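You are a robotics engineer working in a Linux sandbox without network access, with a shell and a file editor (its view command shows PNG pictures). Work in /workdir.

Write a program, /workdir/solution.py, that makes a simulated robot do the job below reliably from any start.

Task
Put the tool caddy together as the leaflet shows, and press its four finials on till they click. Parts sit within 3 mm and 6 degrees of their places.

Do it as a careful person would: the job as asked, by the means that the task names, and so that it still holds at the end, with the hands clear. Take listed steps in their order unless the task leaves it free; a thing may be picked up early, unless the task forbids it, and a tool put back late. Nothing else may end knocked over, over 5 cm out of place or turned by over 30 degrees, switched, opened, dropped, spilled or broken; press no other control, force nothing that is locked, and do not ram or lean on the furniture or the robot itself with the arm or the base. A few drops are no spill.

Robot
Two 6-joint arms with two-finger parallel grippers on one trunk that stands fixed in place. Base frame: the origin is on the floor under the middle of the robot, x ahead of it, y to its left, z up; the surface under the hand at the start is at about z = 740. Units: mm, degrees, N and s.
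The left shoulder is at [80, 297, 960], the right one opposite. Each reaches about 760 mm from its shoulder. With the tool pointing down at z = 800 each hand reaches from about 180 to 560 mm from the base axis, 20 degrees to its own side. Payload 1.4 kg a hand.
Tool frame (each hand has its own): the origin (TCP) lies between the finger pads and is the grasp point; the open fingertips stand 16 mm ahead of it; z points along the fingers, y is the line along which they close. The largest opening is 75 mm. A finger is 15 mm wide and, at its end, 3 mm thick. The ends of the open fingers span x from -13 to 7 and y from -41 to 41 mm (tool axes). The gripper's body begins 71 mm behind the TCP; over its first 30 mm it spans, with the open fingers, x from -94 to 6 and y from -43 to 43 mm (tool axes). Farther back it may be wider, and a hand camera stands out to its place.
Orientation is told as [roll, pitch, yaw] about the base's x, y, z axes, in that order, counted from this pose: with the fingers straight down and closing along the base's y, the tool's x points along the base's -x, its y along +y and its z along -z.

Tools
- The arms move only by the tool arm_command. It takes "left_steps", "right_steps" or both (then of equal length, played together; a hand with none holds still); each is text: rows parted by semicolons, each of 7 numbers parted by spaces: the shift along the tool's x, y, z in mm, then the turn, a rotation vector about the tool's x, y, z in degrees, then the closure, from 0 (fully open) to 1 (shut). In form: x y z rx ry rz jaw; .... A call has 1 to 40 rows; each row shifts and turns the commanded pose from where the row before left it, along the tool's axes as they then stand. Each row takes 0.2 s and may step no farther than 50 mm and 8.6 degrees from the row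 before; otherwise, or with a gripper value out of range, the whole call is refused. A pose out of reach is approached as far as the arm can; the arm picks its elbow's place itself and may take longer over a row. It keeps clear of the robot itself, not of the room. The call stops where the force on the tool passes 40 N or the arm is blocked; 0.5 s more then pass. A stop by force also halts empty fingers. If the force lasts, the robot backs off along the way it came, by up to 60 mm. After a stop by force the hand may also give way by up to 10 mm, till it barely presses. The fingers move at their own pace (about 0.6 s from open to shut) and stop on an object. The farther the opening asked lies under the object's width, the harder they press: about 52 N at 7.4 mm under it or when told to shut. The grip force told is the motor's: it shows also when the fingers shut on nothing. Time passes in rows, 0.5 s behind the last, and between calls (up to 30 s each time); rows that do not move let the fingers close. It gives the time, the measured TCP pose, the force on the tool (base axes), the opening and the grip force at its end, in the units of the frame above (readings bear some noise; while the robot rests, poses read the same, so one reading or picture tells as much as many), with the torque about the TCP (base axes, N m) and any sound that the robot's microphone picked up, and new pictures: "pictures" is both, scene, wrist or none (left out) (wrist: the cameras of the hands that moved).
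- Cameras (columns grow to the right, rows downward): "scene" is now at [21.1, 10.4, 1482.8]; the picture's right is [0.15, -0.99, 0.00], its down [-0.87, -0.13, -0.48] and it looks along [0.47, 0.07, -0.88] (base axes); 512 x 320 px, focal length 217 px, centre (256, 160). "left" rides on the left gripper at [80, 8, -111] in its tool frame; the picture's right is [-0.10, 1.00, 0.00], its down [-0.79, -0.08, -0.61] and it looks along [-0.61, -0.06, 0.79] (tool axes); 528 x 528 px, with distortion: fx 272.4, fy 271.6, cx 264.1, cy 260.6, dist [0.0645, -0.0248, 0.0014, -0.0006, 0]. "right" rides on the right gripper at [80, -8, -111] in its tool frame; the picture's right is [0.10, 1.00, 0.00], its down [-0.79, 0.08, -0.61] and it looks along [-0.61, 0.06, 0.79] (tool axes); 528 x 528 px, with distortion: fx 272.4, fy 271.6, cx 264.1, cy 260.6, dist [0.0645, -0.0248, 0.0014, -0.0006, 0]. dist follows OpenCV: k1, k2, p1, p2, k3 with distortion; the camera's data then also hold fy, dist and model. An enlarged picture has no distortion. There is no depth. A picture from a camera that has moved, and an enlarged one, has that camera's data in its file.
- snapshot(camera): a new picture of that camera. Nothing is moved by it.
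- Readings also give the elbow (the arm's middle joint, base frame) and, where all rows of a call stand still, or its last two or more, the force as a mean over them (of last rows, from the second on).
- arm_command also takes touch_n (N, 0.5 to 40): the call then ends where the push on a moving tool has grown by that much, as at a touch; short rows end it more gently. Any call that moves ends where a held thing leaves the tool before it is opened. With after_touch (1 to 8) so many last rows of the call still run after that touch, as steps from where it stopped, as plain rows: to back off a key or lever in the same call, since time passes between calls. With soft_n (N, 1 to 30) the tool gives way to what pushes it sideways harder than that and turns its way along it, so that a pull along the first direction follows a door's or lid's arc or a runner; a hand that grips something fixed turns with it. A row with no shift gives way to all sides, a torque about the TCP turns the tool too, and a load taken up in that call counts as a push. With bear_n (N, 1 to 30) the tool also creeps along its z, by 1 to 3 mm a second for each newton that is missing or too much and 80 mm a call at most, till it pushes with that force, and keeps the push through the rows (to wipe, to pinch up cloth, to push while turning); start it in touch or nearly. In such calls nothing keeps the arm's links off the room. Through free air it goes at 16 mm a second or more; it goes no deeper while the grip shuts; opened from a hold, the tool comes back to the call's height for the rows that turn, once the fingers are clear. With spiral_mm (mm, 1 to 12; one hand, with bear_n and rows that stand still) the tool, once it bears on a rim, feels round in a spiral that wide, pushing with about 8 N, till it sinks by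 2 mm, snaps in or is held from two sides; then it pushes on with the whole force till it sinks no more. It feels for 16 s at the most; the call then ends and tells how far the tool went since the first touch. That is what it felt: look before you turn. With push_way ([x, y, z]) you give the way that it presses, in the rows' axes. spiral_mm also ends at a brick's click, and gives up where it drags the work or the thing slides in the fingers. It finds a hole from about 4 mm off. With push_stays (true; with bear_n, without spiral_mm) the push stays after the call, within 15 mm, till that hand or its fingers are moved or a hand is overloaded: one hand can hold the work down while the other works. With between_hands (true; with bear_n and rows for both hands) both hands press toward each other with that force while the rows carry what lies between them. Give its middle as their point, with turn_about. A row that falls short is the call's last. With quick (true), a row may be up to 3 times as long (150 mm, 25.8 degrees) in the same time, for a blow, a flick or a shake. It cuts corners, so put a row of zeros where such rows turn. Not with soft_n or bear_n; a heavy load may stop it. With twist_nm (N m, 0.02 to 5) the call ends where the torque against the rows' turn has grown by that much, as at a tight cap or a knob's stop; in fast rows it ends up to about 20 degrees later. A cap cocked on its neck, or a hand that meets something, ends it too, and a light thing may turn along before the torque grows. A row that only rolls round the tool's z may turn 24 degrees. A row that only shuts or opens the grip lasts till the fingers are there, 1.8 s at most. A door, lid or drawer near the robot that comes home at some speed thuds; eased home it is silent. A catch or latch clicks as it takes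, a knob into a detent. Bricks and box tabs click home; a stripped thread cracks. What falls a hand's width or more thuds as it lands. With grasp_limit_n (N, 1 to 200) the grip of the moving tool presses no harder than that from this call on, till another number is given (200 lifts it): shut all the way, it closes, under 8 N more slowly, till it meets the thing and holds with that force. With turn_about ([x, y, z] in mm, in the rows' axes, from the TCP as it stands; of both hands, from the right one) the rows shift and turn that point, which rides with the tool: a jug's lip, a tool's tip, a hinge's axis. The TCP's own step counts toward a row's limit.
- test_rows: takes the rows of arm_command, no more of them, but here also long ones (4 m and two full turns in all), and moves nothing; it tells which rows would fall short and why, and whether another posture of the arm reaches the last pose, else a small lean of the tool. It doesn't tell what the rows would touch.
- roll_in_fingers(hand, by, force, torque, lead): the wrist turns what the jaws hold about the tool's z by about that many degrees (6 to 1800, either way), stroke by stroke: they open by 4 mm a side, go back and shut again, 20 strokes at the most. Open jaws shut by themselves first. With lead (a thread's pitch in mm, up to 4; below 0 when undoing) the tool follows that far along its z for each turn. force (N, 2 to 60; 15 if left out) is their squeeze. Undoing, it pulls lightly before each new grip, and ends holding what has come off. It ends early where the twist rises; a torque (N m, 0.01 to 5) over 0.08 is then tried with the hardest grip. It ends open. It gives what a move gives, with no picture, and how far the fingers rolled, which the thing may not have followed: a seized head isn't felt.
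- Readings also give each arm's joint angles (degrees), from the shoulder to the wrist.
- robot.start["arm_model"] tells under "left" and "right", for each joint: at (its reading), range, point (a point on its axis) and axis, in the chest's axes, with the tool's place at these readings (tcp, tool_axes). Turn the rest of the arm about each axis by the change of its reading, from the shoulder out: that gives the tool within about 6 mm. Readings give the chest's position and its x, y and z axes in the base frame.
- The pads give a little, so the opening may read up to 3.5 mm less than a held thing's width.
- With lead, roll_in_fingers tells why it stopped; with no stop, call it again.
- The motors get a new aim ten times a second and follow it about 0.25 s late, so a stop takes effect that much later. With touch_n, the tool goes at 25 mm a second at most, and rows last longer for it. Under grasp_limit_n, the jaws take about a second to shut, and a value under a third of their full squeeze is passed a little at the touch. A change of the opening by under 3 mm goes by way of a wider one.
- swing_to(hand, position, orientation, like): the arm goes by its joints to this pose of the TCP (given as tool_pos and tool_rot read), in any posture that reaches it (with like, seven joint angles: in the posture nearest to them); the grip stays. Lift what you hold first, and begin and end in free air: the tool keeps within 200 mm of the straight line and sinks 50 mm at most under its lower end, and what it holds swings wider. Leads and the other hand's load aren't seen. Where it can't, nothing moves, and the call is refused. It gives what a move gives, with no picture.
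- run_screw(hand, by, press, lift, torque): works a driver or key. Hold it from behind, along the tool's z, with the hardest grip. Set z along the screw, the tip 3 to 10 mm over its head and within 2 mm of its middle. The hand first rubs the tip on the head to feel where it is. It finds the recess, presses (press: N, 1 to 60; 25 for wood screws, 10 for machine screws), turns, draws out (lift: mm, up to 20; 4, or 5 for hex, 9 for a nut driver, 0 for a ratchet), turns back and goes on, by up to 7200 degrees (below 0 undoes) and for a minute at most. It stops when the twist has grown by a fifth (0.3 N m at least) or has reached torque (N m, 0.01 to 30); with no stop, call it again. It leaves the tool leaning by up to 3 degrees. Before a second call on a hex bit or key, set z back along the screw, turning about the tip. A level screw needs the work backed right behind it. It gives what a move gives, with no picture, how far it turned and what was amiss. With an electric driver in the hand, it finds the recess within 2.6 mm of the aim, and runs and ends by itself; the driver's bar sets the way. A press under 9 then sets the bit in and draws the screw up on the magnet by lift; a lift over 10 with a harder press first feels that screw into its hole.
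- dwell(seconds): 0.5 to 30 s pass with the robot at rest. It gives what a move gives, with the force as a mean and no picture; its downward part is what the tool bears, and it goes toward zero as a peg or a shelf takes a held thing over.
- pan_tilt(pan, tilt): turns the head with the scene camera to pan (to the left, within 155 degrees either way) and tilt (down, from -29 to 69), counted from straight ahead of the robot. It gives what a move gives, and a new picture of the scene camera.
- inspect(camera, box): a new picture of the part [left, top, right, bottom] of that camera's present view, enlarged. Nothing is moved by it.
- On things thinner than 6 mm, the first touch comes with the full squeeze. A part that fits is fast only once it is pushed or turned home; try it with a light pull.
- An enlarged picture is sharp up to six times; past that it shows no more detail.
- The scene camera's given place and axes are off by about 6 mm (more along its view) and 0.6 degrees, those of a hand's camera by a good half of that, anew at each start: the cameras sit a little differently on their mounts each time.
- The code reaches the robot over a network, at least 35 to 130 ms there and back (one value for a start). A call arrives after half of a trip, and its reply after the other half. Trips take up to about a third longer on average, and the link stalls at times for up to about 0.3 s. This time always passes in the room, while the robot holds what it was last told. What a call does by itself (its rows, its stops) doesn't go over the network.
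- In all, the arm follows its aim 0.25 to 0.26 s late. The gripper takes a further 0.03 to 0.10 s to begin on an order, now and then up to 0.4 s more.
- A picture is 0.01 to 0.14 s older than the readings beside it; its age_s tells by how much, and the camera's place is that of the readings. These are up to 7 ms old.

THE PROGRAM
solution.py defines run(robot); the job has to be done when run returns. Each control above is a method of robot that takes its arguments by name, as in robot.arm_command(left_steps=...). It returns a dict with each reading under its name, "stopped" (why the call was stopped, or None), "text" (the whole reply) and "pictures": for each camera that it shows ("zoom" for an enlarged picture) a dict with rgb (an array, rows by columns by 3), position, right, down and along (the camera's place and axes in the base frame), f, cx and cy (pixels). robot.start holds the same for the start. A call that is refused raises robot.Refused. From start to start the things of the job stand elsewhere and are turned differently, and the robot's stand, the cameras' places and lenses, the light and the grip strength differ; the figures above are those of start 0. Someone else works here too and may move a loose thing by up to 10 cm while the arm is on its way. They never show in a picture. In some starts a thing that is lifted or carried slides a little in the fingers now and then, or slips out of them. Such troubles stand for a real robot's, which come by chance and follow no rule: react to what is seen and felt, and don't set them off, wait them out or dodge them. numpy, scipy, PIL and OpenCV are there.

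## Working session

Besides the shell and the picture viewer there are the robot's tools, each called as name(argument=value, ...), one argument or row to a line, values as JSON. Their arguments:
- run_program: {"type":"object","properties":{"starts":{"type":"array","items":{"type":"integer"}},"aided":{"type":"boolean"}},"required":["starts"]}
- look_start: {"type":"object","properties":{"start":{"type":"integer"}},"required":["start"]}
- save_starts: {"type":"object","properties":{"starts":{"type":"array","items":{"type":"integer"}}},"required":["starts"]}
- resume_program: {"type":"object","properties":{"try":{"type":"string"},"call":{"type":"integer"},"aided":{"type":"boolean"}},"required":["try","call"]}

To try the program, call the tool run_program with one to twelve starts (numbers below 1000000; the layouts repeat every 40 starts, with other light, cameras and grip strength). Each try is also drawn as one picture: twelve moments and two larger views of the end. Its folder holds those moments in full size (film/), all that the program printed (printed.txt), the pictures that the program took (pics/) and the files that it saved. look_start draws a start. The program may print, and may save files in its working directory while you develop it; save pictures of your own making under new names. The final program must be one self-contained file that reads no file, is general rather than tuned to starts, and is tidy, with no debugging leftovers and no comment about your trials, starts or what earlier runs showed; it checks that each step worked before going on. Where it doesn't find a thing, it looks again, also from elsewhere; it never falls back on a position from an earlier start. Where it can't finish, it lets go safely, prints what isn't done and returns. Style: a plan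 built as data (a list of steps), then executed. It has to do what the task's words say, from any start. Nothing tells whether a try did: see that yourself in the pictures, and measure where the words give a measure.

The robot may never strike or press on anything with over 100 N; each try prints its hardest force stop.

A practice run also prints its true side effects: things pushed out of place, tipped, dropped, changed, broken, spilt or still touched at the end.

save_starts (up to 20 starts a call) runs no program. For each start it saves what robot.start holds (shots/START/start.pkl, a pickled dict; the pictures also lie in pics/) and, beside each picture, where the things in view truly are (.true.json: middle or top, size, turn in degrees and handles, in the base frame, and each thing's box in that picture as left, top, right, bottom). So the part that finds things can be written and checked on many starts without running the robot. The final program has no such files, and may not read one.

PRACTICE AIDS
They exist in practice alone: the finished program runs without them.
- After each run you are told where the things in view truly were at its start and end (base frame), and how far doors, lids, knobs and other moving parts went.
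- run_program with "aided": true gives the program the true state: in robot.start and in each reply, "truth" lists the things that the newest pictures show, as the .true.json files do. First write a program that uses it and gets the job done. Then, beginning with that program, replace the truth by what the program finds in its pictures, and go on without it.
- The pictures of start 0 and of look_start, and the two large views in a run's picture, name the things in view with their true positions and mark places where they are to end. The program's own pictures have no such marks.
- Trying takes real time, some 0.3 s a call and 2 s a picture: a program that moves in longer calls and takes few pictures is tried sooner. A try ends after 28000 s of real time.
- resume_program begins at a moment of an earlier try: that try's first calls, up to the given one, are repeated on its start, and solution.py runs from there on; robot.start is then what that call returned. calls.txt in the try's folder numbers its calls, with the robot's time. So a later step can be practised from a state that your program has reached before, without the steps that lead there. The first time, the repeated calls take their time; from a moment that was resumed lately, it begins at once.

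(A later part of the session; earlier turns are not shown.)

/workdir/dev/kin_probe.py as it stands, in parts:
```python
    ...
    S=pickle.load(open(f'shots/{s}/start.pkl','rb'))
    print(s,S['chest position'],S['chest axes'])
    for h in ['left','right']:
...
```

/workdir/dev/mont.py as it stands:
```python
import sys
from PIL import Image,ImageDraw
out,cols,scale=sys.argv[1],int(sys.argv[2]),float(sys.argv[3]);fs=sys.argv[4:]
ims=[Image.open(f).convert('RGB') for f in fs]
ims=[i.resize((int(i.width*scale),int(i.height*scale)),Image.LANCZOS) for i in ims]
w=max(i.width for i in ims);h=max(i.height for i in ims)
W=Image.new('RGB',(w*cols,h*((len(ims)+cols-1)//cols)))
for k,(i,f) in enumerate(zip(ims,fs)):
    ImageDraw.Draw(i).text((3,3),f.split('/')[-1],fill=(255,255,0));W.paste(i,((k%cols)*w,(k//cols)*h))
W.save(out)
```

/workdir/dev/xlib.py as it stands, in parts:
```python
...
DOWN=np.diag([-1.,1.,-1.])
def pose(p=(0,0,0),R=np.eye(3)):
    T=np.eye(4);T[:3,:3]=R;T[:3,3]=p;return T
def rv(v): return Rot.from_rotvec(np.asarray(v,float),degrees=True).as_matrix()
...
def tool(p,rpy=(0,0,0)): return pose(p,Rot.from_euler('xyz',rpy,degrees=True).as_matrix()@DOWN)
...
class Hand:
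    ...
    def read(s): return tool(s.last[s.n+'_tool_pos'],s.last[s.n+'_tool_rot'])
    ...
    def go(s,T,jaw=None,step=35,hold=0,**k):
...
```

View /workdir/pics/m.png

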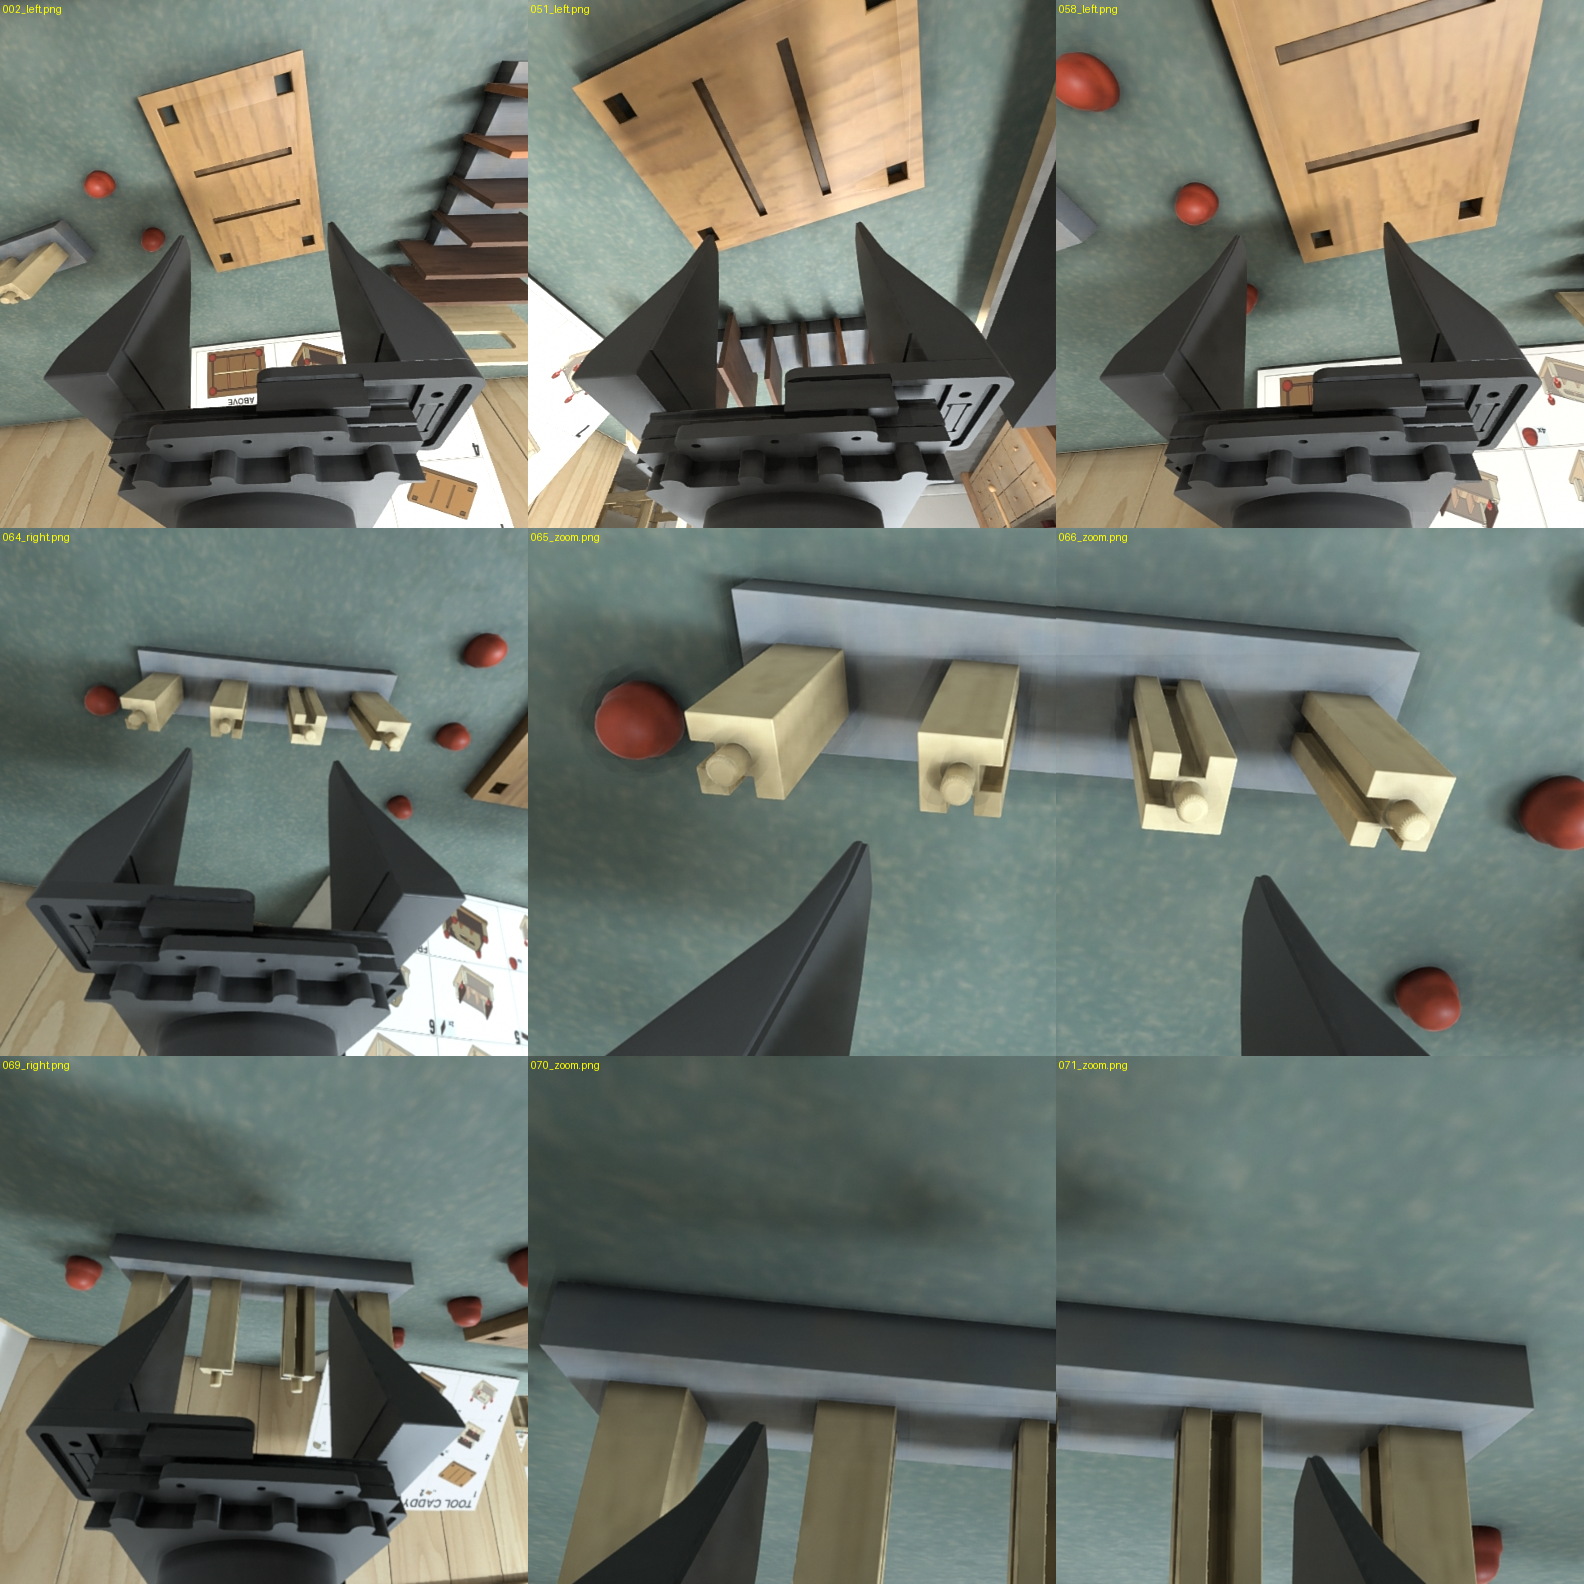

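```bash
cd /workdir; cat >> dev/xlib.py <<'E'
SIDE={'left':1,'right':-1}
def fk(h,q):
    s=SIDE[h];a1,a2,a3,a4,a5,a6=q
    T=pose([60,300*s,960],rv([0,0,-s*a1]))@pose([20,0,0],rv([0,a2,0]))@pose([0,0,264],rv([0,a3-90,0]))
    T=T@pose([245,0,60],rv([0,a4-90,0]))@pose([0,0,-74],rv([s*(a5-90),0,0]))@pose([0,0,0],rv([0,0,s*a6]))
    return T@pose([-44,0,-166.3],DOWN)
LO=np.array([-148,-88,2,-88,2,-118.]);HI=np.array([173,118,175,88,178,118.])
def ik(h,T):
    s=SIDE[h];w=T[:3,3]+T[:3,:3]@[-44,0,-166.3]-[60,300*s,960]
    az=np.degrees(np.arctan2(w[1],w[0]));R=rv([0,0,-az])@T[:3,:3]@DOWN
    pitch,roll,yaw=Rot.from_matrix(R).as_euler('YXZ',degrees=True)
    r=np.hypot(w[0],w[1])-20+74*np.sin(np.radians(pitch));z=w[2]+74*np.cos(np.radians(pitch))
    f=np.hypot(245,60);d=np.hypot(r,z)
    if d>264+f: return None
    a2=np.degrees(np.arctan2(r,z)-np.arccos((264**2+d*d-f*f)/(2*264*d)))
    a3=180-np.degrees(np.arccos((264**2+f*f-d*d)/(2*264*f)))+np.degrees(np.arctan2(60,245))
    return np.array([-s*az,a2,a3,pitch+180-a2-a3,90+s*roll,s*yaw])
def feasible(h,T,m=3):
    q=ik(h,T);return q is not None and (q>LO+m).all() and (q<HI-m).all() and q[2]>28
E
cat > dev/t.py <<'E'
from xlib import *
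for s in range(3):
    S=pickle.load(open(f'../shots/{s}/start.pkl','rb'))
    for h in SIDE:
        T=tool(S[h+'_tool_pos'],S[h+'_tool_rot']);q=ik(h,T);print(q,S[h+'_joint angles'],np.abs(fk(h,q)-T).max())
E
cd dev; python3 t.py; cd ..
cat > dev/e2.py <<'E'
def run(robot):
    H={h:Hand(robot,h) for h in SIDE};log=[];t0=time.time()
    base=[t for t in robot.start['truth'] if t['name']=='caddy base'][0];c=np.array(base['centre'])
    def shot(h,tag,box=None):
        r=robot.snapshot(camera=h.n) if box is None else robot.inspect(camera=h.n,box=box)
        log.append((tag,h.n,h.cmd.copy(),{k:v for k,v in h.last.items() if k!='pictures'},list(r['pictures'].values())[0]))
    def park(h): h.go(tool([230,430*SIDE[h.n],1000],[0,0,35*SIDE[h.n]]))
    for h in H.values(): park(h)
    r=robot.snapshot(camera='scene');log.append(('scene',None,None,robot.start['truth'],r['pictures']['scene']))
    rng=np.random.default_rng(1)
    for h in H.values():
        h.go(tool([300,200*SIDE[h.n],960]))
        n=0
        for k in range(3000):
            yaw=rng.uniform(-140,140);T=tool([0,0,rng.uniform(860,960)],[rng.uniform(-12,12),rng.uniform(-12,12),yaw])
            T[:2,3]=c[:2]+rv([0,0,yaw])[:2,0]*rng.uniform(0,40)+rng.uniform(-35,35,2)
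            if not feasible(h.n,T,6): continue
            if T[2,3]<920 and T[1,3]>c[1]+20: continue
            q0=ik(h.n,h.cmd);q1=ik(h.n,T)
            if abs(q0[5]-q1[5])>150: continue
            h.go(T,hold=2);shot(h,'base');n+=1
            if n==1:
                for j in (0,.7,.92,1):
                    h.go(h.cmd,jaw=j,hold=4);shot(h,'finger',[165,170,365,370])
                h.go(h.cmd,jaw=0,hold=4)
            if n==10: break
        T=h.cmd.copy();T[2,3]=960;h.go(T);h.go(tool([300,200*SIDE[h.n],960]));park(h)
    pickle.dump(log,open('e2.pkl','wb'));print('real',time.time()-t0,time.strftime('%X'))
E
cat dev/xlib.py dev/e2.py > solution.py
```

```text
[  8.46   3.31 102.15  74.65  90.79   8.06] [8.5, 3.3, 0.0, 102.1, 74.6, 90.8, 8.0] 2.2737367544323206e-13
[42.96 14.08 85.03 80.72 89.35 42.06] [43.0, 14.0, 0.0, 85.1, 80.6, 89.4, 42.1] 5.684341886080802e-14
[17.27 15.31 92.8  72.19 89.28 16.87] [17.2, 15.3, 0.0, 92.8, 72.2, 89.3, 16.9] 1.1368683772161603e-13
[-25.08   6.45 104.45  70.42  90.71 -24.37] [-25.1, 6.5, 0.0, 104.4, 70.4, 90.7, -24.4] 1.1368683772161603e-13
[-43.24  23.39  81.26  74.35  89.9  -42.43] [-43.2, 23.4, 0.0, 81.2, 74.5, 89.9, -42.5] 5.684341886080802e-14
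[35.52 23.01 82.06 74.94 90.36 34.43] [35.5, 23.0, 0.0, 82.1, 74.9, 90.3, 34.4] 1.1368683772161603e-13
```

run_program(
  starts=[0,7,9,18],
  aided=true,
)

```text
start 0: the program ran to its end; ended at 107 s after 69 calls; force stops 0; side effects: none; picture: runs/005_start0/film.png
truly, at the start (base frame, mm): caddy base middle [406.0, 79.0, 748.0], turned -66.0 degrees; grooved post middle [449.0, -109.0, 793.0], turned -102.0 degrees; grooved post middle [437.0, -165.0, 793.0], turned 168.0 degrees; grooved post middle [424.0, -222.0, 793.0], turned -12.0 degrees; grooved post middle [412.0, -279.0, 793.0], turned -102.0 degrees; cross divider middle [285.0, 377.0, 777.0], turned -101.0 degrees; short panel middle [367.0, 361.0, 781.0], turned -101.0 degrees; long panel middle [450.0, 346.0, 781.0], turned -101.0 degrees; cross divider middle [326.0, 369.0, 777.0], turned -101.0 degrees; short panel middle [409.0, 354.0, 781.0], turned -101.0 degrees; long panel middle [491.0, 338.0, 781.0], turned -101.0 degrees; handle board middle [533.0, 331.0, 807.0], turned -101.0 degrees; turned finial middle [561.0, 34.0, 753.0], turned -20.0 degrees; turned finial middle [245.0, 214.0, 753.0], turned -156.0 degrees; turned finial middle [251.0, -160.0, 753.0], turned 30.0 degrees; turned finial middle [249.0, -79.0, 753.0], turned -6.0 degrees
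truly, at the end (base frame, mm): caddy base middle [406.0, 79.0, 748.0], turned -66.0 degrees; grooved post middle [449.0, -109.0, 793.0], turned -102.0 degrees; grooved post middle [437.0, -165.0, 793.0], turned 168.0 degrees; grooved post middle [424.0, -222.0, 793.0], turned -12.0 degrees; grooved post middle [412.0, -279.0, 793.0], turned -102.0 degrees; cross divider middle [285.0, 377.0, 777.0], turned -101.0 degrees; short panel middle [367.0, 361.0, 781.0], turned -101.0 degrees; long panel middle [450.0, 346.0, 781.0], turned -101.0 degrees; cross divider middle [326.0, 369.0, 777.0], turned -101.0 degrees; short panel middle [409.0, 354.0, 781.0], turned -101.0 degrees; long panel middle [491.0, 338.0, 781.0], turned -101.0 degrees; handle board middle [533.0, 331.0, 807.0], turned -101.0 degrees; turned finial middle [561.0, 34.0, 753.0], turned -20.0 degrees; turned finial middle [245.0, 214.0, 753.0], turned -156.0 degrees; turned finial middle [251.0, -160.0, 753.0], turned 30.0 degrees; turned finial middle [249.0, -79.0, 753.0], turned -6.0 degrees
real 155.1954174041748 16:10:31

start 7: the program ran to its end; ended at 99 s after 69 calls; force stops 0; side effects: none; picture: runs/005_start7/film.png
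truly, at the start (base frame, mm): caddy base middle [358.0, 35.0, 748.0], turned -18.0 degrees; grooved post middle [438.0, -243.0, 793.0], turned -111.0 degrees; grooved post middle [417.0, -297.0, 793.0], turned 159.0 degrees; grooved post middle [396.0, -351.0, 793.0], turned -21.0 degrees; grooved post middle [375.0, -405.0, 793.0], turned -111.0 degrees; cross divider middle [362.0, 305.0, 777.0], turned -99.0 degrees; short panel middle [445.0, 292.0, 781.0], turned -99.0 degrees; long panel middle [528.0, 280.0, 781.0], turned -99.0 degrees; cross divider middle [404.0, 299.0, 777.0], turned -99.0 degrees; short panel middle [487.0, 286.0, 781.0], turned -99.0 degrees; long panel middle [570.0, 274.0, 781.0], turned -99.0 degrees; handle board middle [611.0, 267.0, 807.0], turned -99.0 degrees; turned finial middle [447.0, -165.0, 753.0], turned -78.0 degrees; turned finial middle [348.0, -101.0, 753.0], turned -20.0 degrees; turned finial middle [299.0, -203.0, 753.0], turned -70.0 degrees; turned finial middle [301.0, -359.0, 753.0], turned 36.0 degrees
truly, at the end (base frame, mm): caddy base middle [358.0, 35.0, 748.0], turned -18.0 degrees; grooved post middle [438.0, -243.0, 793.0], turned -111.0 degrees; grooved post middle [417.0, -297.0, 793.0], turned 159.0 degrees; grooved post middle [396.0, -351.0, 793.0], turned -21.0 degrees; grooved post middle [375.0, -405.0, 793.0], turned -111.0 degrees; cross divider middle [362.0, 305.0, 777.0], turned -99.0 degrees; short panel middle [445.0, 292.0, 781.0], turned -99.0 degrees; long panel middle [528.0, 280.0, 781.0], turned -99.0 degrees; cross divider middle [404.0, 299.0, 777.0], turned -99.0 degrees; short panel middle [487.0, 286.0, 781.0], turned -99.0 degrees; long panel middle [570.0, 274.0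, 781.0], turned -99.0 degrees; handle board middle [611.0, 267.0, 807.0], turned -99.0 degrees; turned finial middle [447.0, -165.0, 753.0], turned -78.0 degrees; turned finial middle [348.0, -101.0, 753.0], turned -20.0 degrees; turned finial middle [299.0, -203.0, 753.0], turned -70.0 degrees; turned finial middle [301.0, -359.0, 753.0], turned 36.0 degrees
real 150.79967999458313 16:10:27

start 9: the program ran to its end; ended at 105 s after 69 calls; force stops 0; side effects: none; picture: runs/005_start9/film.png
truly, at the start (base frame, mm): caddy base middle [390.0, 60.0, 748.0], turned 17.0 degrees; grooved post middle [421.0, -133.0, 793.0], turned -101.0 degrees; grooved post middle [410.0, -190.0, 793.0], turned 169.0 degrees; grooved post middle [399.0, -247.0, 793.0], turned -11.0 degrees; grooved post middle [389.0, -304.0, 793.0], turned -101.0 degrees; cross divider middle [339.0, 307.0, 777.0], turned -89.0 degrees; short panel middle [423.0, 308.0, 781.0], turned -89.0 degrees; long panel middle [507.0, 309.0, 781.0], turned -89.0 degrees; cross divider middle [381.0, 308.0, 777.0], turned -89.0 degrees; short panel middle [465.0, 309.0, 781.0], turned -89.0 degrees; long panel middle [549.0, 310.0, 781.0], turned -89.0 degrees; handle board middle [591.0, 310.0, 807.0], turned -89.0 degrees; turned finial middle [444.0, 197.0, 753.0], turned 114.0 degrees; turned finial middle [231.0, 177.0, 753.0], turned -155.0 degrees; turned finial middle [542.0, 9.0, 753.0], turned -94.0 degrees; turned finial middle [285.0, -211.0, 753.0], turned -135.0 degrees
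truly, at the end (base frame, mm): caddy base middle [331.0, 2.0, 748.0], turned 18.0 degrees; grooved post middle [421.0, -133.0, 793.0], turned -101.0 degrees; grooved post middle [410.0, -190.0, 793.0], turned 169.0 degrees; grooved post middle [399.0, -247.0, 793.0], turned -11.0 degrees; grooved post middle [389.0, -304.0, 793.0], turned -101.0 degrees; cross divider middle [339.0, 307.0, 777.0], turned -89.0 degrees; short panel middle [423.0, 308.0, 781.0], turned -89.0 degrees; long panel middle [507.0, 309.0, 781.0], turned -89.0 degrees; cross divider middle [381.0, 308.0, 777.0], turned -89.0 degrees; short panel middle [465.0, 309.0, 781.0], turned -89.0 degrees; long panel middle [549.0, 310.0, 781.0], turned -89.0 degrees; handle board middle [591.0, 310.0, 807.0], turned -89.0 degrees; turned finial middle [444.0, 197.0, 753.0], turned 114.0 degrees; turned finial middle [231.0, 177.0, 753.0], turned -155.0 degrees; turned finial middle [542.0, 9.0, 753.0], turned -94.0 degrees; turned finial middle [285.0, -211.0, 753.0], turned -135.0 degrees
real 157.34864139556885 16:10:34

start 18: the program ran to its end; ended at 104 s after 69 calls; force stops 0; side effects: none; picture: runs/005_start18/film.png
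truly, at the start (base frame, mm): caddy base middle [363.0, 55.0, 748.0], turned 145.0 degrees; grooved post middle [271.0, -196.0, 793.0], turned -61.0 degrees; grooved post middle [299.0, -247.0, 793.0], turned -151.0 degrees; grooved post middle [327.0, -298.0, 793.0], turned 29.0 degrees; grooved post middle [355.0, -349.0, 793.0], turned -61.0 degrees; cross divider middle [297.0, 327.0, 777.0], turned -99.0 degrees; short panel middle [381.0, 314.0, 781.0], turned -99.0 degrees; long panel middle [464.0, 302.0, 781.0], turned -99.0 degrees; cross divider middle [339.0, 321.0, 777.0], turned -99.0 degrees; short panel middle [422.0, 308.0, 781.0], turned -99.0 degrees; long panel middle [505.0, 295.0, 781.0], turned -99.0 degrees; handle board middle [547.0, 289.0, 807.0], turned -99.0 degrees; turned finial middle [203.0, -126.0, 753.0], turned -92.0 degrees; turned finial middle [360.0, -127.0, 753.0], turned 8.0 degrees; turned finial middle [520.0, -263.0, 753.0], turned 62.0 degrees; post rack middle [313.0, -272.0, 750.0], turned -61.0 degrees
truly, at the end (base frame, mm): caddy base middle [363.0, 55.0, 748.0], turned 145.0 degrees; grooved post middle [271.0, -196.0, 793.0], turned -61.0 degrees; grooved post middle [299.0, -247.0, 793.0], turned -151.0 degrees; grooved post middle [327.0, -298.0, 793.0], turned 29.0 degrees; grooved post middle [355.0, -349.0, 793.0], turned -61.0 degrees; cross divider middle [297.0, 327.0, 777.0], turned -99.0 degrees; short panel middle [381.0, 314.0, 781.0], turned -99.0 degrees; long panel middle [464.0, 302.0, 781.0], turned -99.0 degrees; cross divider middle [339.0, 321.0, 777.0], turned -99.0 degrees; short panel middle [422.0, 308.0, 781.0], turned -99.0 degrees; long panel middle [505.0, 295.0, 781.0],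 turned -99.0 degrees; handle board middle [547.0, 289.0, 807.0], turned -99.0 degrees; turned finial middle [203.0, -126.0, 753.0], turned -92.0 degrees; turned finial middle [360.0, -127.0, 753.0], turned 8.0 degrees; turned finial middle [170.0, 50.0, 753.0], turned 95.0 degrees; turned finial middle [520.0, -263.0, 753.0], turned 62.0 degrees
real 153.90407252311707 16:10:30
```

```bash
cd /workdir; ls runs; tail -n 3 runs/00[5-9]*/printed.txt
```

```text
002_start1
003_start5
004_start5
005_start0
005_start18
005_start7
005_start9
==> runs/005_start0/printed.txt <==
real 155.1954174041748 16:10:31

==> runs/005_start18/printed.txt <==
real 153.90407252311707 16:10:30

==> runs/005_start7/printed.txt <==
real 150.79967999458313 16:10:27

==> runs/005_start9/printed.txt <==
real 157.34864139556885 16:10:34
```

```bash
cd /workdir; python3 dev/mont.py pics/m.png 4 0.75 runs/005_start0/pics/*zoom.png; python3 dev/mont.py pics/m2.png 5 0.4 runs/005_start9/pics/*_left.png
```

```text
(no output)
```

View /workdir/pics/m.png

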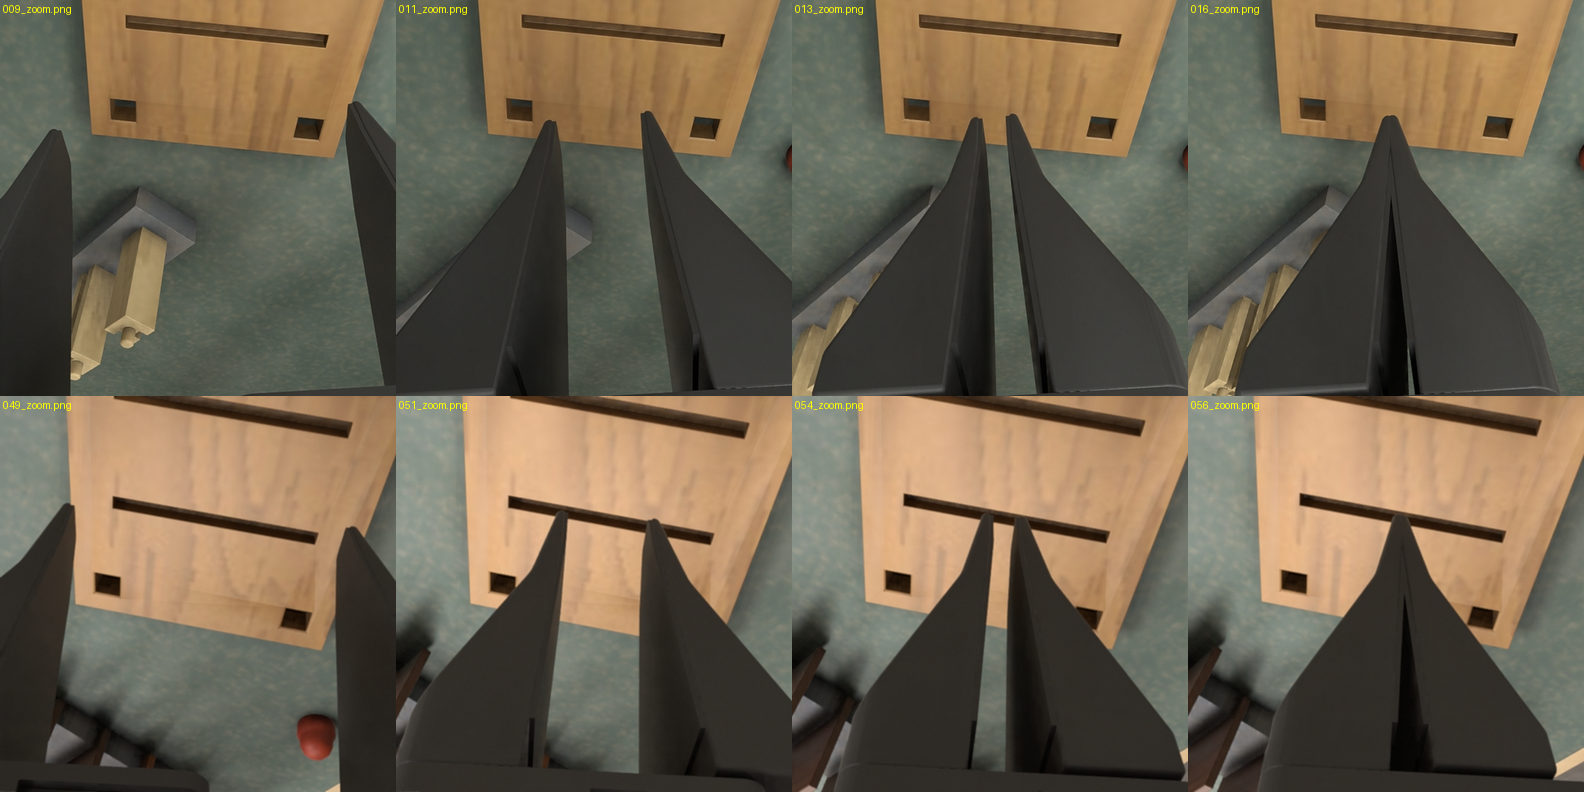

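```bash
cd /workdir; mkdir -p src; cat > src/a_math.py <<'E'
import itertools

import cv2
import numpy as np
from scipy.spatial import ConvexHull, cKDTree
from scipy.spatial.transform import Rotation

# ----------------------------------------------------------------------------
# Poses (4 x 4, mm and degrees) and the arm's kinematics
# ----------------------------------------------------------------------------

TABLE_Z = 740.0
DOWN = np.diag([-1.0, 1.0, -1.0])
SIDE = {"left": 1, "right": -1}
JOINT_LOW = np.array([-148.0, -88.0, 20.0, -88.0, 2.0, -118.0])
JOINT_HIGH = np.array([173.0, 118.0, 175.0, 88.0, 178.0, 118.0])
UPPER_ARM, FOREARM, WRIST_LINK = 264.0, np.array([245.0, 0.0, 60.0]), 74.0
TCP_FROM_WRIST = np.array([44.0, 0.0, 166.3])
inv = np.linalg.inv
norm = np.linalg.norm


def turn(vector):
    return cv2.Rodrigues(np.radians(np.asarray(vector, float)))[0]


def turn_of(matrix):
    return Rotation.from_matrix(matrix[:3, :3]).as_rotvec(degrees=True)


def pose(place=(0, 0, 0), axes=np.eye(3)):
    result = np.eye(4)
    result[:3, :3], result[:3, 3] = axes, place
    return result


def shift(x=0.0, y=0.0, z=0.0):
    return pose((x, y, z))


def flat(x, y, z, yaw):
    return pose((x, y, z), turn((0, 0, yaw)))


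def spin(x=0.0, y=0.0, z=0.0):
    return pose(axes=turn((x, y, z)))


def yaw_of(frame):
    return np.degrees(np.arctan2(frame[1, 0] - frame[0, 1], frame[0, 0] + frame[1, 1]))


def tilt_of(frame):
    return np.degrees(np.arccos(np.clip(frame[2, 2], -1, 1)))


def wrap(angle, period=360.0):
    return (angle + period / 2) % period - period / 2


def carry(frame, points):
    return np.asarray(points, float) @ frame[:3, :3].T + frame[:3, 3]


def blend(start, end, share):
    twist = turn_of(start[:3, :3].T @ end[:3, :3])
    return pose(start[:3, 3] + share * (end[:3, 3] - start[:3, 3]), start[:3, :3] @ turn(share * twist))


def tool_pose(place, roll_pitch_yaw=(0, 0, 0)):
    return pose(place, Rotation.from_euler("xyz", roll_pitch_yaw, degrees=True).as_matrix() @ DOWN)


def joint_frames(arm, q):
    """The frames behind each of the six joints, and the tool's."""
    s = SIDE[arm]
    links = [pose((60, 300 * s, 960), turn((0, 0, -s * q[0]))), pose((20, 0, 0), turn((0, q[1], 0))),
             pose((0, 0, UPPER_ARM), turn((0, q[2] - 90, 0))), pose(FOREARM, turn((0, q[3] - 90, 0))),
             pose((0, 0, -WRIST_LINK), turn((s * (q[4] - 90), 0, 0))), spin(z=s * q[5]),
             pose(DOWN @ TCP_FROM_WRIST, DOWN)]
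    return list(itertools.accumulate(links, np.matmul))


def forward(arm, q):
    return joint_frames(arm, q)[-1]


def inverse(arm, tool):
    """Joint angles for a tool pose, elbow up; out of reach, those of the stretched arm."""
    s = SIDE[arm]
    wrist = carry(tool, -TCP_FROM_WRIST) - (60, 300 * s, 960)
    azimuth = np.degrees(np.arctan2(wrist[1], wrist[0]))
    axes = turn((0, 0, -azimuth)) @ tool[:3, :3] @ DOWN
    pitch, roll, yaw = np.degrees([np.arctan2(axes[0, 2], axes[2, 2]), -np.arcsin(np.clip(axes[1, 2], -1, 1)),
                                   np.arctan2(axes[1, 0], axes[1, 1])])
    out = np.hypot(*wrist[:2]) - 20 + WRIST_LINK * np.sin(np.radians(pitch))
    up = wrist[2] + WRIST_LINK * np.cos(np.radians(pitch))
    a, b, c = UPPER_ARM, norm(FOREARM), np.hypot(out, up)
    q2 = np.degrees(np.arctan2(out, up) - np.arccos(np.clip((a * a + c * c - b * b) / (2 * a * c), -1, 1)))
    q3 = np.degrees(np.arccos(np.clip((c * c - a * a - b * b) / (2 * a * b), -1, 1))
                    + np.arctan2(FOREARM[2], FOREARM[0]))
    return np.array([-s * azimuth, q2, q3, pitch + 180 - q2 - q3, 90 + s * roll, s * yaw])


def joint_room(q):
    """Degrees left to the nearest joint limit (the elbow's is where the arm is almost straight)."""
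    return min((q - JOINT_LOW).min(), (JOINT_HIGH - q).min())
E
cat > src/c_vision.py <<'E'
# ----------------------------------------------------------------------------
# Fitting the parts' edges to pictures
# ----------------------------------------------------------------------------

class View:
    """One picture with its camera; `frame` is where the camera is believed to be."""

    def __init__(self, picture):
        self.rgb = picture["rgb"].astype(np.float32)
        self.f = np.array([picture["f"], picture.get("fy", picture["f"])])
        self.centre = np.array([picture["cx"], picture["cy"]]) - 0.5
        self.dist = picture.get("dist")
        axes = np.array([picture["right"], picture["down"], picture["along"]]).T
        self.frame = pose(picture["position"], Rotation.from_matrix(axes).as_matrix())
        self.size = np.array(self.rgb.shape[1::-1])
        gain = 110.0 / max(np.percentile(self.rgb.mean(2), 70), 30.0)
        self.smooth = cv2.GaussianBlur(self.rgb * gain, (0, 0), 0.6)
        self._strength = {}

    def pixels(self, points):
        local = (points - self.frame[:3, 3]) @ self.frame[:3, :3]
        xy = local[..., :2] / np.maximum(local[..., 2:], 1e-3)
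        if self.dist is not None:
            k1, k2, p1, p2 = self.dist[:4]
            x, y = xy[..., 0], xy[..., 1]
            r2 = np.minimum(x * x + y * y, 2.5)
            grow = 1 + r2 * (k1 + k2 * r2)
            xy = np.stack([x * grow + 2 * p1 * x * y + p2 * (r2 + 2 * x * x),
                           y * grow + 2 * p2 * x * y + p1 * (r2 + 2 * y * y)], -1)
        return xy * self.f + self.centre

    def on_level(self, pixels, z):
        """Where the rays through these pixels meet the level plane at height z."""
        xy = (np.asarray(pixels, float).reshape(-1, 2) - self.centre) / self.f
        if self.dist is not None:
            xy = cv2.undistortPoints(xy[:, None], np.eye(3), np.asarray(self.dist, float))[:, 0]
        rays = np.c_[xy, np.ones(len(xy))] @ self.frame[:3, :3].T
        return self.frame[:3, 3] + rays * ((z - self.frame[2, 3]) / np.minimum(rays[:, 2:], -1e-6))

    def inside(self, pixels, margin=3):
        return ((pixels >= margin) & (pixels <= self.size - 1 - margin)).all(-1)

    def colours(self, pixels, image=None):
        grid = np.ascontiguousarray(pixels.reshape(len(pixels), -1, 2), np.float32)
        found = cv2.remap(self.smooth if image is None else image, grid, None, cv2.INTER_CUBIC,
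                          borderMode=cv2.BORDER_REPLICATE)
        return found.reshape(pixels.shape[:-1] + (-1,))

    def strength(self, spread):
        """For eight directions, how much of an edge there is within `spread` pixels."""
        if 0 not in self._strength:
            soft = cv2.GaussianBlur(np.sqrt(np.maximum(self.smooth, 0) * 110), (0, 0), 0.7)
            gx, gy = (cv2.Sobel(soft, cv2.CV_32F, dx, 1 - dx, scale=0.125) for dx in (1, 0))
            xx, xy, yy = (gx * gx).sum(2), (gx * gy).sum(2), (gy * gy).sum(2)
            maps = [np.sqrt(np.maximum(xx * c * c + 2 * xy * c * s + yy * s * s, 0))
                    for c, s in ((np.cos(a), np.sin(a)) for a in np.arange(8) * np.pi / 8)]
            maps = [np.maximum(maps[k] - 1.5 * maps[(k + 4) % 8], 0) ** 2 for k in range(8)]
            self._strength[0] = [(m / (m + 12.0)).astype(np.float32) for m in maps]
        if spread not in self._strength:
            disc = cv2.getStructuringElement(cv2.MORPH_ELLIPSE, (2 * int(spread / 2 + 0.5) + 1,) * 2)
            maps = np.array([cv2.GaussianBlur(cv2.dilate(m, disc), (0, 0), spread / 2) for m in self._strength[0]])
            maps[:, [0, -1]] = maps[:, :, [0, -1]] = 0.15
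            self._strength[spread] = maps
        return self._strength[spread]


def hidden(eye, points, things, grow=-0.12):
    """Which points lie behind any of the things, each a (shape, pose), seen from the eye."""
    result = np.zeros(len(points), bool)
    for shape, frame in things:
        back = inv(frame)
        start, rays = carry(back, eye), (points - eye) @ frame[:3, :3]
        gap = shape.offsets + grow + shape.halo - shape.normals @ start
        rate = (rays @ shape.normals.reshape(-1, 3).T).reshape((len(points),) + gap.shape)
        share = gap / np.where(np.abs(rate) < 1e-9, 1e-9, rate)
        enter = np.where(rate < 0, share, 0.0).max(2)
        leave = np.where(rate >= 0, share, 1.0).min(2)
        result |= (enter < np.minimum(leave, 1.0)).any(1)
    return result


def edge_samples(view, things, others, spacing=3.0):
    """Points on the visible edges of the things, with the edges' directions and pixel normals."""
    eye = view.frame[:3, 3]
    points, ways = [], []
    for shape, frame in things:
        ends = carry(frame, shape.edges_from(carry(inv(frame), eye)))
        span = ends[:, 1] - ends[:, 0]
        length = np.minimum(norm(np.diff(view.pixels(ends), axis=1)[:, 0], axis=1), 1500)
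        count = np.maximum(((length - 3) / spacing).astype(int), length > 2.5)
        edge = np.repeat(np.arange(len(ends)), count)
        rank = np.arange(len(edge)) - np.repeat(np.cumsum(count) - count, count)
        share = 0.5 + (rank - (count[edge] - 1) / 2) * spacing / length[edge]
        points.append(ends[edge, 0] + span[edge] * share[:, None])
        ways.append(span[edge] / norm(span[edge], axis=1, keepdims=True))
    points, ways = np.concatenate(points), np.concatenate(ways)
    keep = view.inside(view.pixels(points), 4) & ((points - eye) @ view.frame[:3, 2] > 20)
    points, ways = points[keep], ways[keep]
    keep = ~hidden(eye, points, list(things) + list(others))
    points, ways = points[keep], ways[keep]
    along = view.pixels(points + 0.1 * ways) - view.pixels(points)
    along /= np.maximum(norm(along, axis=1, keepdims=True), 1e-9)
    return points, along[:, ::-1] * (1, -1)


def freedom(frame, shifts, turns):
    """Motions along and about a frame's axes, by one standard deviation each, as columns (shift, turn)."""
    columns = [np.r_[frame[:3, k] * shifts[k], 0, 0, 0] for k in range(3) if shifts[k]]
    for k in range(3):
        if turns[k]:
            axis = frame[:3, k] * np.radians(turns[k])
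            columns.append(np.r_[np.cross(frame[:3, 3], axis), axis])
    return np.array(columns).T


def motions(twists):
    """Rigid motions for rows of (shift, turn in radians) about the origin."""
    v, w = twists[:, :3], twists[:, 3:]
    angle = np.maximum(norm(w, axis=1, keepdims=True), 1e-9)
    result = np.tile(np.eye(4), (len(twists), 1, 1))
    result[:, :3, :3] = Rotation.from_rotvec(w).as_matrix()
    result[:, :3, 3] = (v + (1 - np.cos(angle)) / angle ** 2 * np.cross(w, v)
                        + (angle - np.sin(angle)) / angle ** 3 * np.cross(w, np.cross(w, v)))
    return result


def pixel_rates(view, points, normals, basis):
    """Pixels across each edge for one unit of each free motion."""
    step = 1e-3 * (basis[:3].T[:, None] + np.cross(basis[3:].T[:, None], points))
    return ((view.pixels(points + step) - view.pixels(points)) * normals).sum(-1).T * 1e3


def edge_offsets(view, points, normals, reach):
    """How far off each point the picture shows an edge (sub-pixel), and how clear that edge is."""
    across = np.arange(-reach - 1.5, reach + 1.51, 0.5)
    centres = view.pixels(points)[:, None] + normals[:, None] * across[:, None]
    along = (normals[:, ::-1] * (1, -1))[:, None]
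    profile = sum(view.colours(centres + k * along) for k in (-1.0, 0.0, 1.0)) / 3
    slope = norm(profile[:, 2:] - profile[:, :-2], axis=2)
    across = across[2:-2]
    left, middle, right = slope[:, :-2], slope[:, 1:-1], slope[:, 2:]
    clear = middle ** 2 / (middle ** 2 + 6.0 ** 2)
    merit = ((middle >= left) & (middle > right)) * clear * middle ** 0.25 / (1 + (across / (0.5 * reach)) ** 2)
    pick = np.arange(len(points)), merit.argmax(1)
    bend = np.minimum(left[pick] - 2 * middle[pick] + right[pick], -1e-6)
    offset = across[pick[1]] + np.clip(0.25 * (left[pick] - right[pick]) / bend, -0.25, 0.25)
    return offset, clear[pick] * (merit[pick] > 0)


class Fit:
    """The motion that brings the things onto the pictures, how well they match then, and how sure it is."""

    def __init__(self, motion, score, count, basis, spread):
        self.motion, self.score, self.count, self.basis, self.spread = motion, score, count, basis, spread

    def doubt(self, point):
        """Standard deviations of a point's place along x, y and z."""
        rates = self.basis[:3].T + np.cross(self.basis[3:].T, point)
        return np.sqrt(np.diag(rates.T @ self.spread @ rates))


def refine(sights, things, basis, amounts, reaches=(4, 3, 2, 2)):
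    """Robust least squares on the edges; sights are pairs of a view and what else may hide the things in it."""
    amounts = np.array(amounts, float)
    unit = np.eye(len(amounts))
    for reach in reaches:
        motion = motions((basis @ amounts)[None])[0]
        moved = [(shape, motion @ frame) for shape, frame in things]
        rates, offsets, weights = [], [], []
        for view, others in sights:
            points, normals = edge_samples(view, moved, others)
            if len(points):
                offset, clear = edge_offsets(view, points, normals, reach)
                rates.append(pixel_rates(view, points, normals, basis))
                offsets.append(offset)
                weights.append(clear)
        if sum(map(len, offsets)) < 8:
            return Fit(np.eye(4), 0.0, 0, basis, unit)
        rates, offsets, clear = np.concatenate(rates), np.concatenate(offsets), np.concatenate(weights)
        step = np.zeros(len(amounts))
        for width in np.geomspace(reach / 2, max(reach / 6, 0.4), 6):
            weight = 2.0 * clear / (1 + ((offsets - rates @ step) / width) ** 2) ** 2
            information = rates.T @ (rates * weight[:, None]) + unit
            step = np.linalg.solve(information, rates.T @ (weight * offsets) - amounts)
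        amounts = amounts + step
    score = float(np.mean(clear * np.exp(-0.5 * ((offsets - rates @ step) / 0.7) ** 2)))
    fit = Fit(motions((basis @ amounts)[None])[0], score, len(offsets), basis, inv(information))
    fit.amounts = amounts
    return fit


def fit_things(sights, things, basis, draws=3000, finalists=3):
    """Searches the free motions for the best match of the things' edges, coarse to fine."""
    random = np.random.default_rng(0)
    samples, rates = [], []
    for view, others in sights:
        points, normals = edge_samples(view, things, others)
        if len(points):
            keep = random.permutation(len(points))[:160 // len(sights)]
            points, normals = points[keep], normals[keep]
            bins = np.round(np.arctan2(normals[:, 1], normals[:, 0]) / (np.pi / 8)).astype(int) % 8
            samples.append((view, points, bins))
            rates.append(pixel_rates(view, points, normals, basis))
    size = basis.shape[1]
    if sum(map(len, rates)) < 8:
        return Fit(np.eye(4), 0.0, 0, basis, np.eye(size))
    rates = np.concatenate(rates)
    power, modes = np.linalg.eigh(rates.T @ rates / len(rates))
    power = np.maximum(power, 1e-9)

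    def merit(amounts, spread):
        moves, total = motions(amounts @ basis.T), 0.0
        for view, points, bins in samples:
            at = view.pixels(points @ moves[:, :3, :3].transpose(0, 2, 1) + moves[:, None, :3, 3])
            at = np.clip(np.round(at), 0, view.size - 1).astype(int)
            total = total + view.strength(spread)[bins, at[..., 1], at[..., 0]].sum(1)
        return total / len(rates) - 0.003 * (amounts ** 2).sum(1)

    def best_apart(amounts, spread, count):
        amounts = amounts[np.argsort(-merit(amounts, spread))[:count * 25]]
        seen, chosen = amounts @ modes * np.sqrt(power), [0]
        for k in range(1, len(amounts)):
            if len(chosen) < count and norm(seen[chosen] - seen[k], axis=1).min() > spread:
                chosen.append(k)
        return amounts[chosen]

    spreads = [s for s in (12, 6, 3) if s < np.sqrt(power.max()) * 0.9] + [1.5]
    pool = np.vstack([np.zeros(size), random.normal(size=(draws, size)) * 1.2])
    for spread in spreads:
        for count, scale in ((30, 0.7), (10, 0.4)):
            pool = best_apart(pool, spread, count)
            jitter = random.normal(size=(count * 40, size)) / np.sqrt(2 + power / (scale * spread) ** 2) @ modes.T
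            pool = np.vstack([pool, pool[np.arange(len(jitter)) % len(pool)] + jitter])
    fits = [refine(sights, things, basis, start) for start in best_apart(pool, 1.5, finalists)]
    return max(fits, key=lambda fit: fit.count and fit.score - 0.003 * (fit.amounts ** 2).sum())
E
cat > src/b_shapes.py <<'E'
# ----------------------------------------------------------------------------
# The shapes of the parts
# ----------------------------------------------------------------------------

class Shape:
    """A rigid thing: convex blocks that hide what lies behind them, and edges to look for."""

    def __init__(self, blocks, edges=(), rounds=(), halo=0.0):
        self.blocks = [np.array(block, float) for block in blocks]
        planes = [np.unique(ConvexHull(block).equations.round(6), axis=0) for block in self.blocks]
        most = max(map(len, planes))
        planes = np.array([p[np.arange(most) % len(p)] for p in planes])
        self.normals, self.offsets, self.halo = planes[..., :3], -planes[..., 3], halo
        self.edges = np.array(edges, float).reshape(-1, 2, 3)
        self.rounds = rounds
        self.corners = np.concatenate(self.blocks)

    def edges_from(self, eye):
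        """The straight edges, and the outlines of the turned pieces (lists of radius, height) seen from the eye."""
        edges = [self.edges]
        for profile in self.rounds:
            points = turned(profile, 48)
            along = points.mean(0) - eye
            across = np.linalg.svd(along[None])[2][1:]
            outline = points[ConvexHull((points - eye) @ across.T / ((points - eye) @ along)[:, None]).vertices]
            kept = [outline[0]]
            for point in outline[1:]:
                if norm(point - kept[-1]) > profile[0][0] / 4:
                    kept.append(point)
            edges.append(loop(kept))
        return np.concatenate(edges)


def box(x0, x1, y0, y1, z0, z1):
    return list(itertools.product((x0, x1), (y0, y1), (z0, z1)))


def rectangle(x0, x1, y0, y1):
    return [(x0, y0), (x1, y0), (x1, y1), (x0, y1)]


def loop(points):
    return list(zip(points, list(points[1:]) + list(points[:1])))


def upright(outline, z0, z1):
    """The edges of an outline in x and y, drawn up along z."""
    low, high = ([(x, y, z) for x, y in outline] for z in (z0, z1))
    return loop(low) + loop(high) + list(zip(low, high))


def turned(profile, sides):
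    angles = np.arange(sides) * 2 * np.pi / sides
    return np.array([(r * np.cos(a), r * np.sin(a), z) for r, z in profile for a in angles])


def make_base(px=83, py=53, hole=7.5, sx=27, sw=3.5, sl=43, depth=8):
    edges = upright(rectangle(-102, 102, -72, 72), -16, 0)
    for x, y in itertools.product((-px, px), (-py, py)):
        edges += loop([(a, b, 0) for a, b in rectangle(x - hole, x + hole, y - hole, y + hole)])
    for x in (-sx, sx):
        edges += loop([(a, b, 0) for a, b in rectangle(x - sw, x + sw, -sl, sl)])
    return Shape([box(-102, 102, -72, 72, -16, 0)], edges)
E
cat > dev/lib.py <<'E'
import glob,pickle,time,json,sys
for _f in sorted(glob.glob('/workdir/src/[a-y]_*.py')): exec(compile(open(_f).read(),_f,'exec'))
np.set_printoptions(precision=2,suppress=True,linewidth=170)
def overlay(view,things,others=(),scale=2,col=(255,255,0),img=None,crop=None):
    if img is None: img=cv2.resize(np.clip(view.rgb,0,255).astype(np.uint8),None,fx=scale,fy=scale,interpolation=cv2.INTER_CUBIC)
    p,n=edge_samples(view,things,others)
    for u in view.pixels(p): cv2.circle(img,tuple(int(round(((a+.5)*scale-.5)*16)) for a in u),10,col,-1,cv2.LINE_AA,4)
    return img
def save(imgs,cols=3,path='/workdir/pics/m.png',scale=1):
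    imgs=[cv2.resize(i,None,fx=scale,fy=scale,interpolation=cv2.INTER_AREA) if scale!=1 else i for i in imgs]
    h=max(i.shape[0] for i in imgs);w=max(i.shape[1] for i in imgs);cols=min(cols,len(imgs))
    W=np.zeros((h*((len(imgs)+cols-1)//cols),w*cols,3),np.uint8)
    for k,i in enumerate(imgs): W[k//cols*h:k//cols*h+i.shape[0],k%cols*w:k%cols*w+i.shape[1]]=i
    cv2.imwrite(path,W[...,::-1])
def loadpic(path):
    p=json.load(open(path[:-4]+'.json'));p['rgb']=cv2.imread(path)[...,::-1].copy();return p
def truepose(t,z): return flat(t['centre'][0],t['centre'][1],z,t['yaw'])
E
cat > dev/t.py <<'E'
from lib import *
v=View(loadpic('../runs/003_start5/pics/008_zoom.png'))
B=flat(331,149,756,-173);sh=make_base()
t=time.time();f=fit_things([(v,[])],[(sh,B)],freedom(B,(10,10,5),(.6,.6,1)));print(f.score,f.count,f.amounts,time.time()-t)
ims=[overlay(v,[(sh,f.motion@B)],scale=3)[:,300:1200]]
log=pickle.load(open('../runs/004_start5/e1.pkl','rb'))
for tag,h,cmd,last,pic in log[:8]:
    v=View(pic);W=tool_pose(last[h+'_tool_pos'],last[h+'_tool_rot'])@shift(-44,0,-200)
    t=time.time();f=fit_things([(v,[])],[(sh,B)],freedom(W,(6,6,6),(3,3,3)));print(round(f.score,2),f.count,f.amounts,round(time.time()-t,2))
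    if len(ims)==1: ims.append(overlay(v,[(sh,f.motion@B)],scale=3)[100:1000,300:1200])
save(ims)
E
cd dev; python3 t.py
```

```text
0.7280100302807799 718 [-0.18 -0.85 -0.18 -0.98  0.04  0.37] 0.45256853103637695
0.77 434 [-0.1   0.08 -0.39  0.56  0.3   0.23] 0.76
0.7 471 [ 0.25  0.08 -0.48  0.48  0.15  0.21] 0.57
0.7 488 [-0.05  0.35 -0.42  0.44  0.37  0.18] 0.52
0.72 533 [-0.3   0.13 -0.34  0.19  0.47  0.16] 0.55
0.78 573 [ 0.59  0.45 -0.41  0.69 -0.4   0.43] 0.57
0.84 380 [-0.02  0.15 -0.3   0.43  0.3   0.04] 0.54
0.69 556 [ 0.2   0.35 -0.48  0.73  0.22  0.25] 0.54
0.89 490 [-0.57 -0.37 -0.27  0.41  0.25  0.22] 0.6
```

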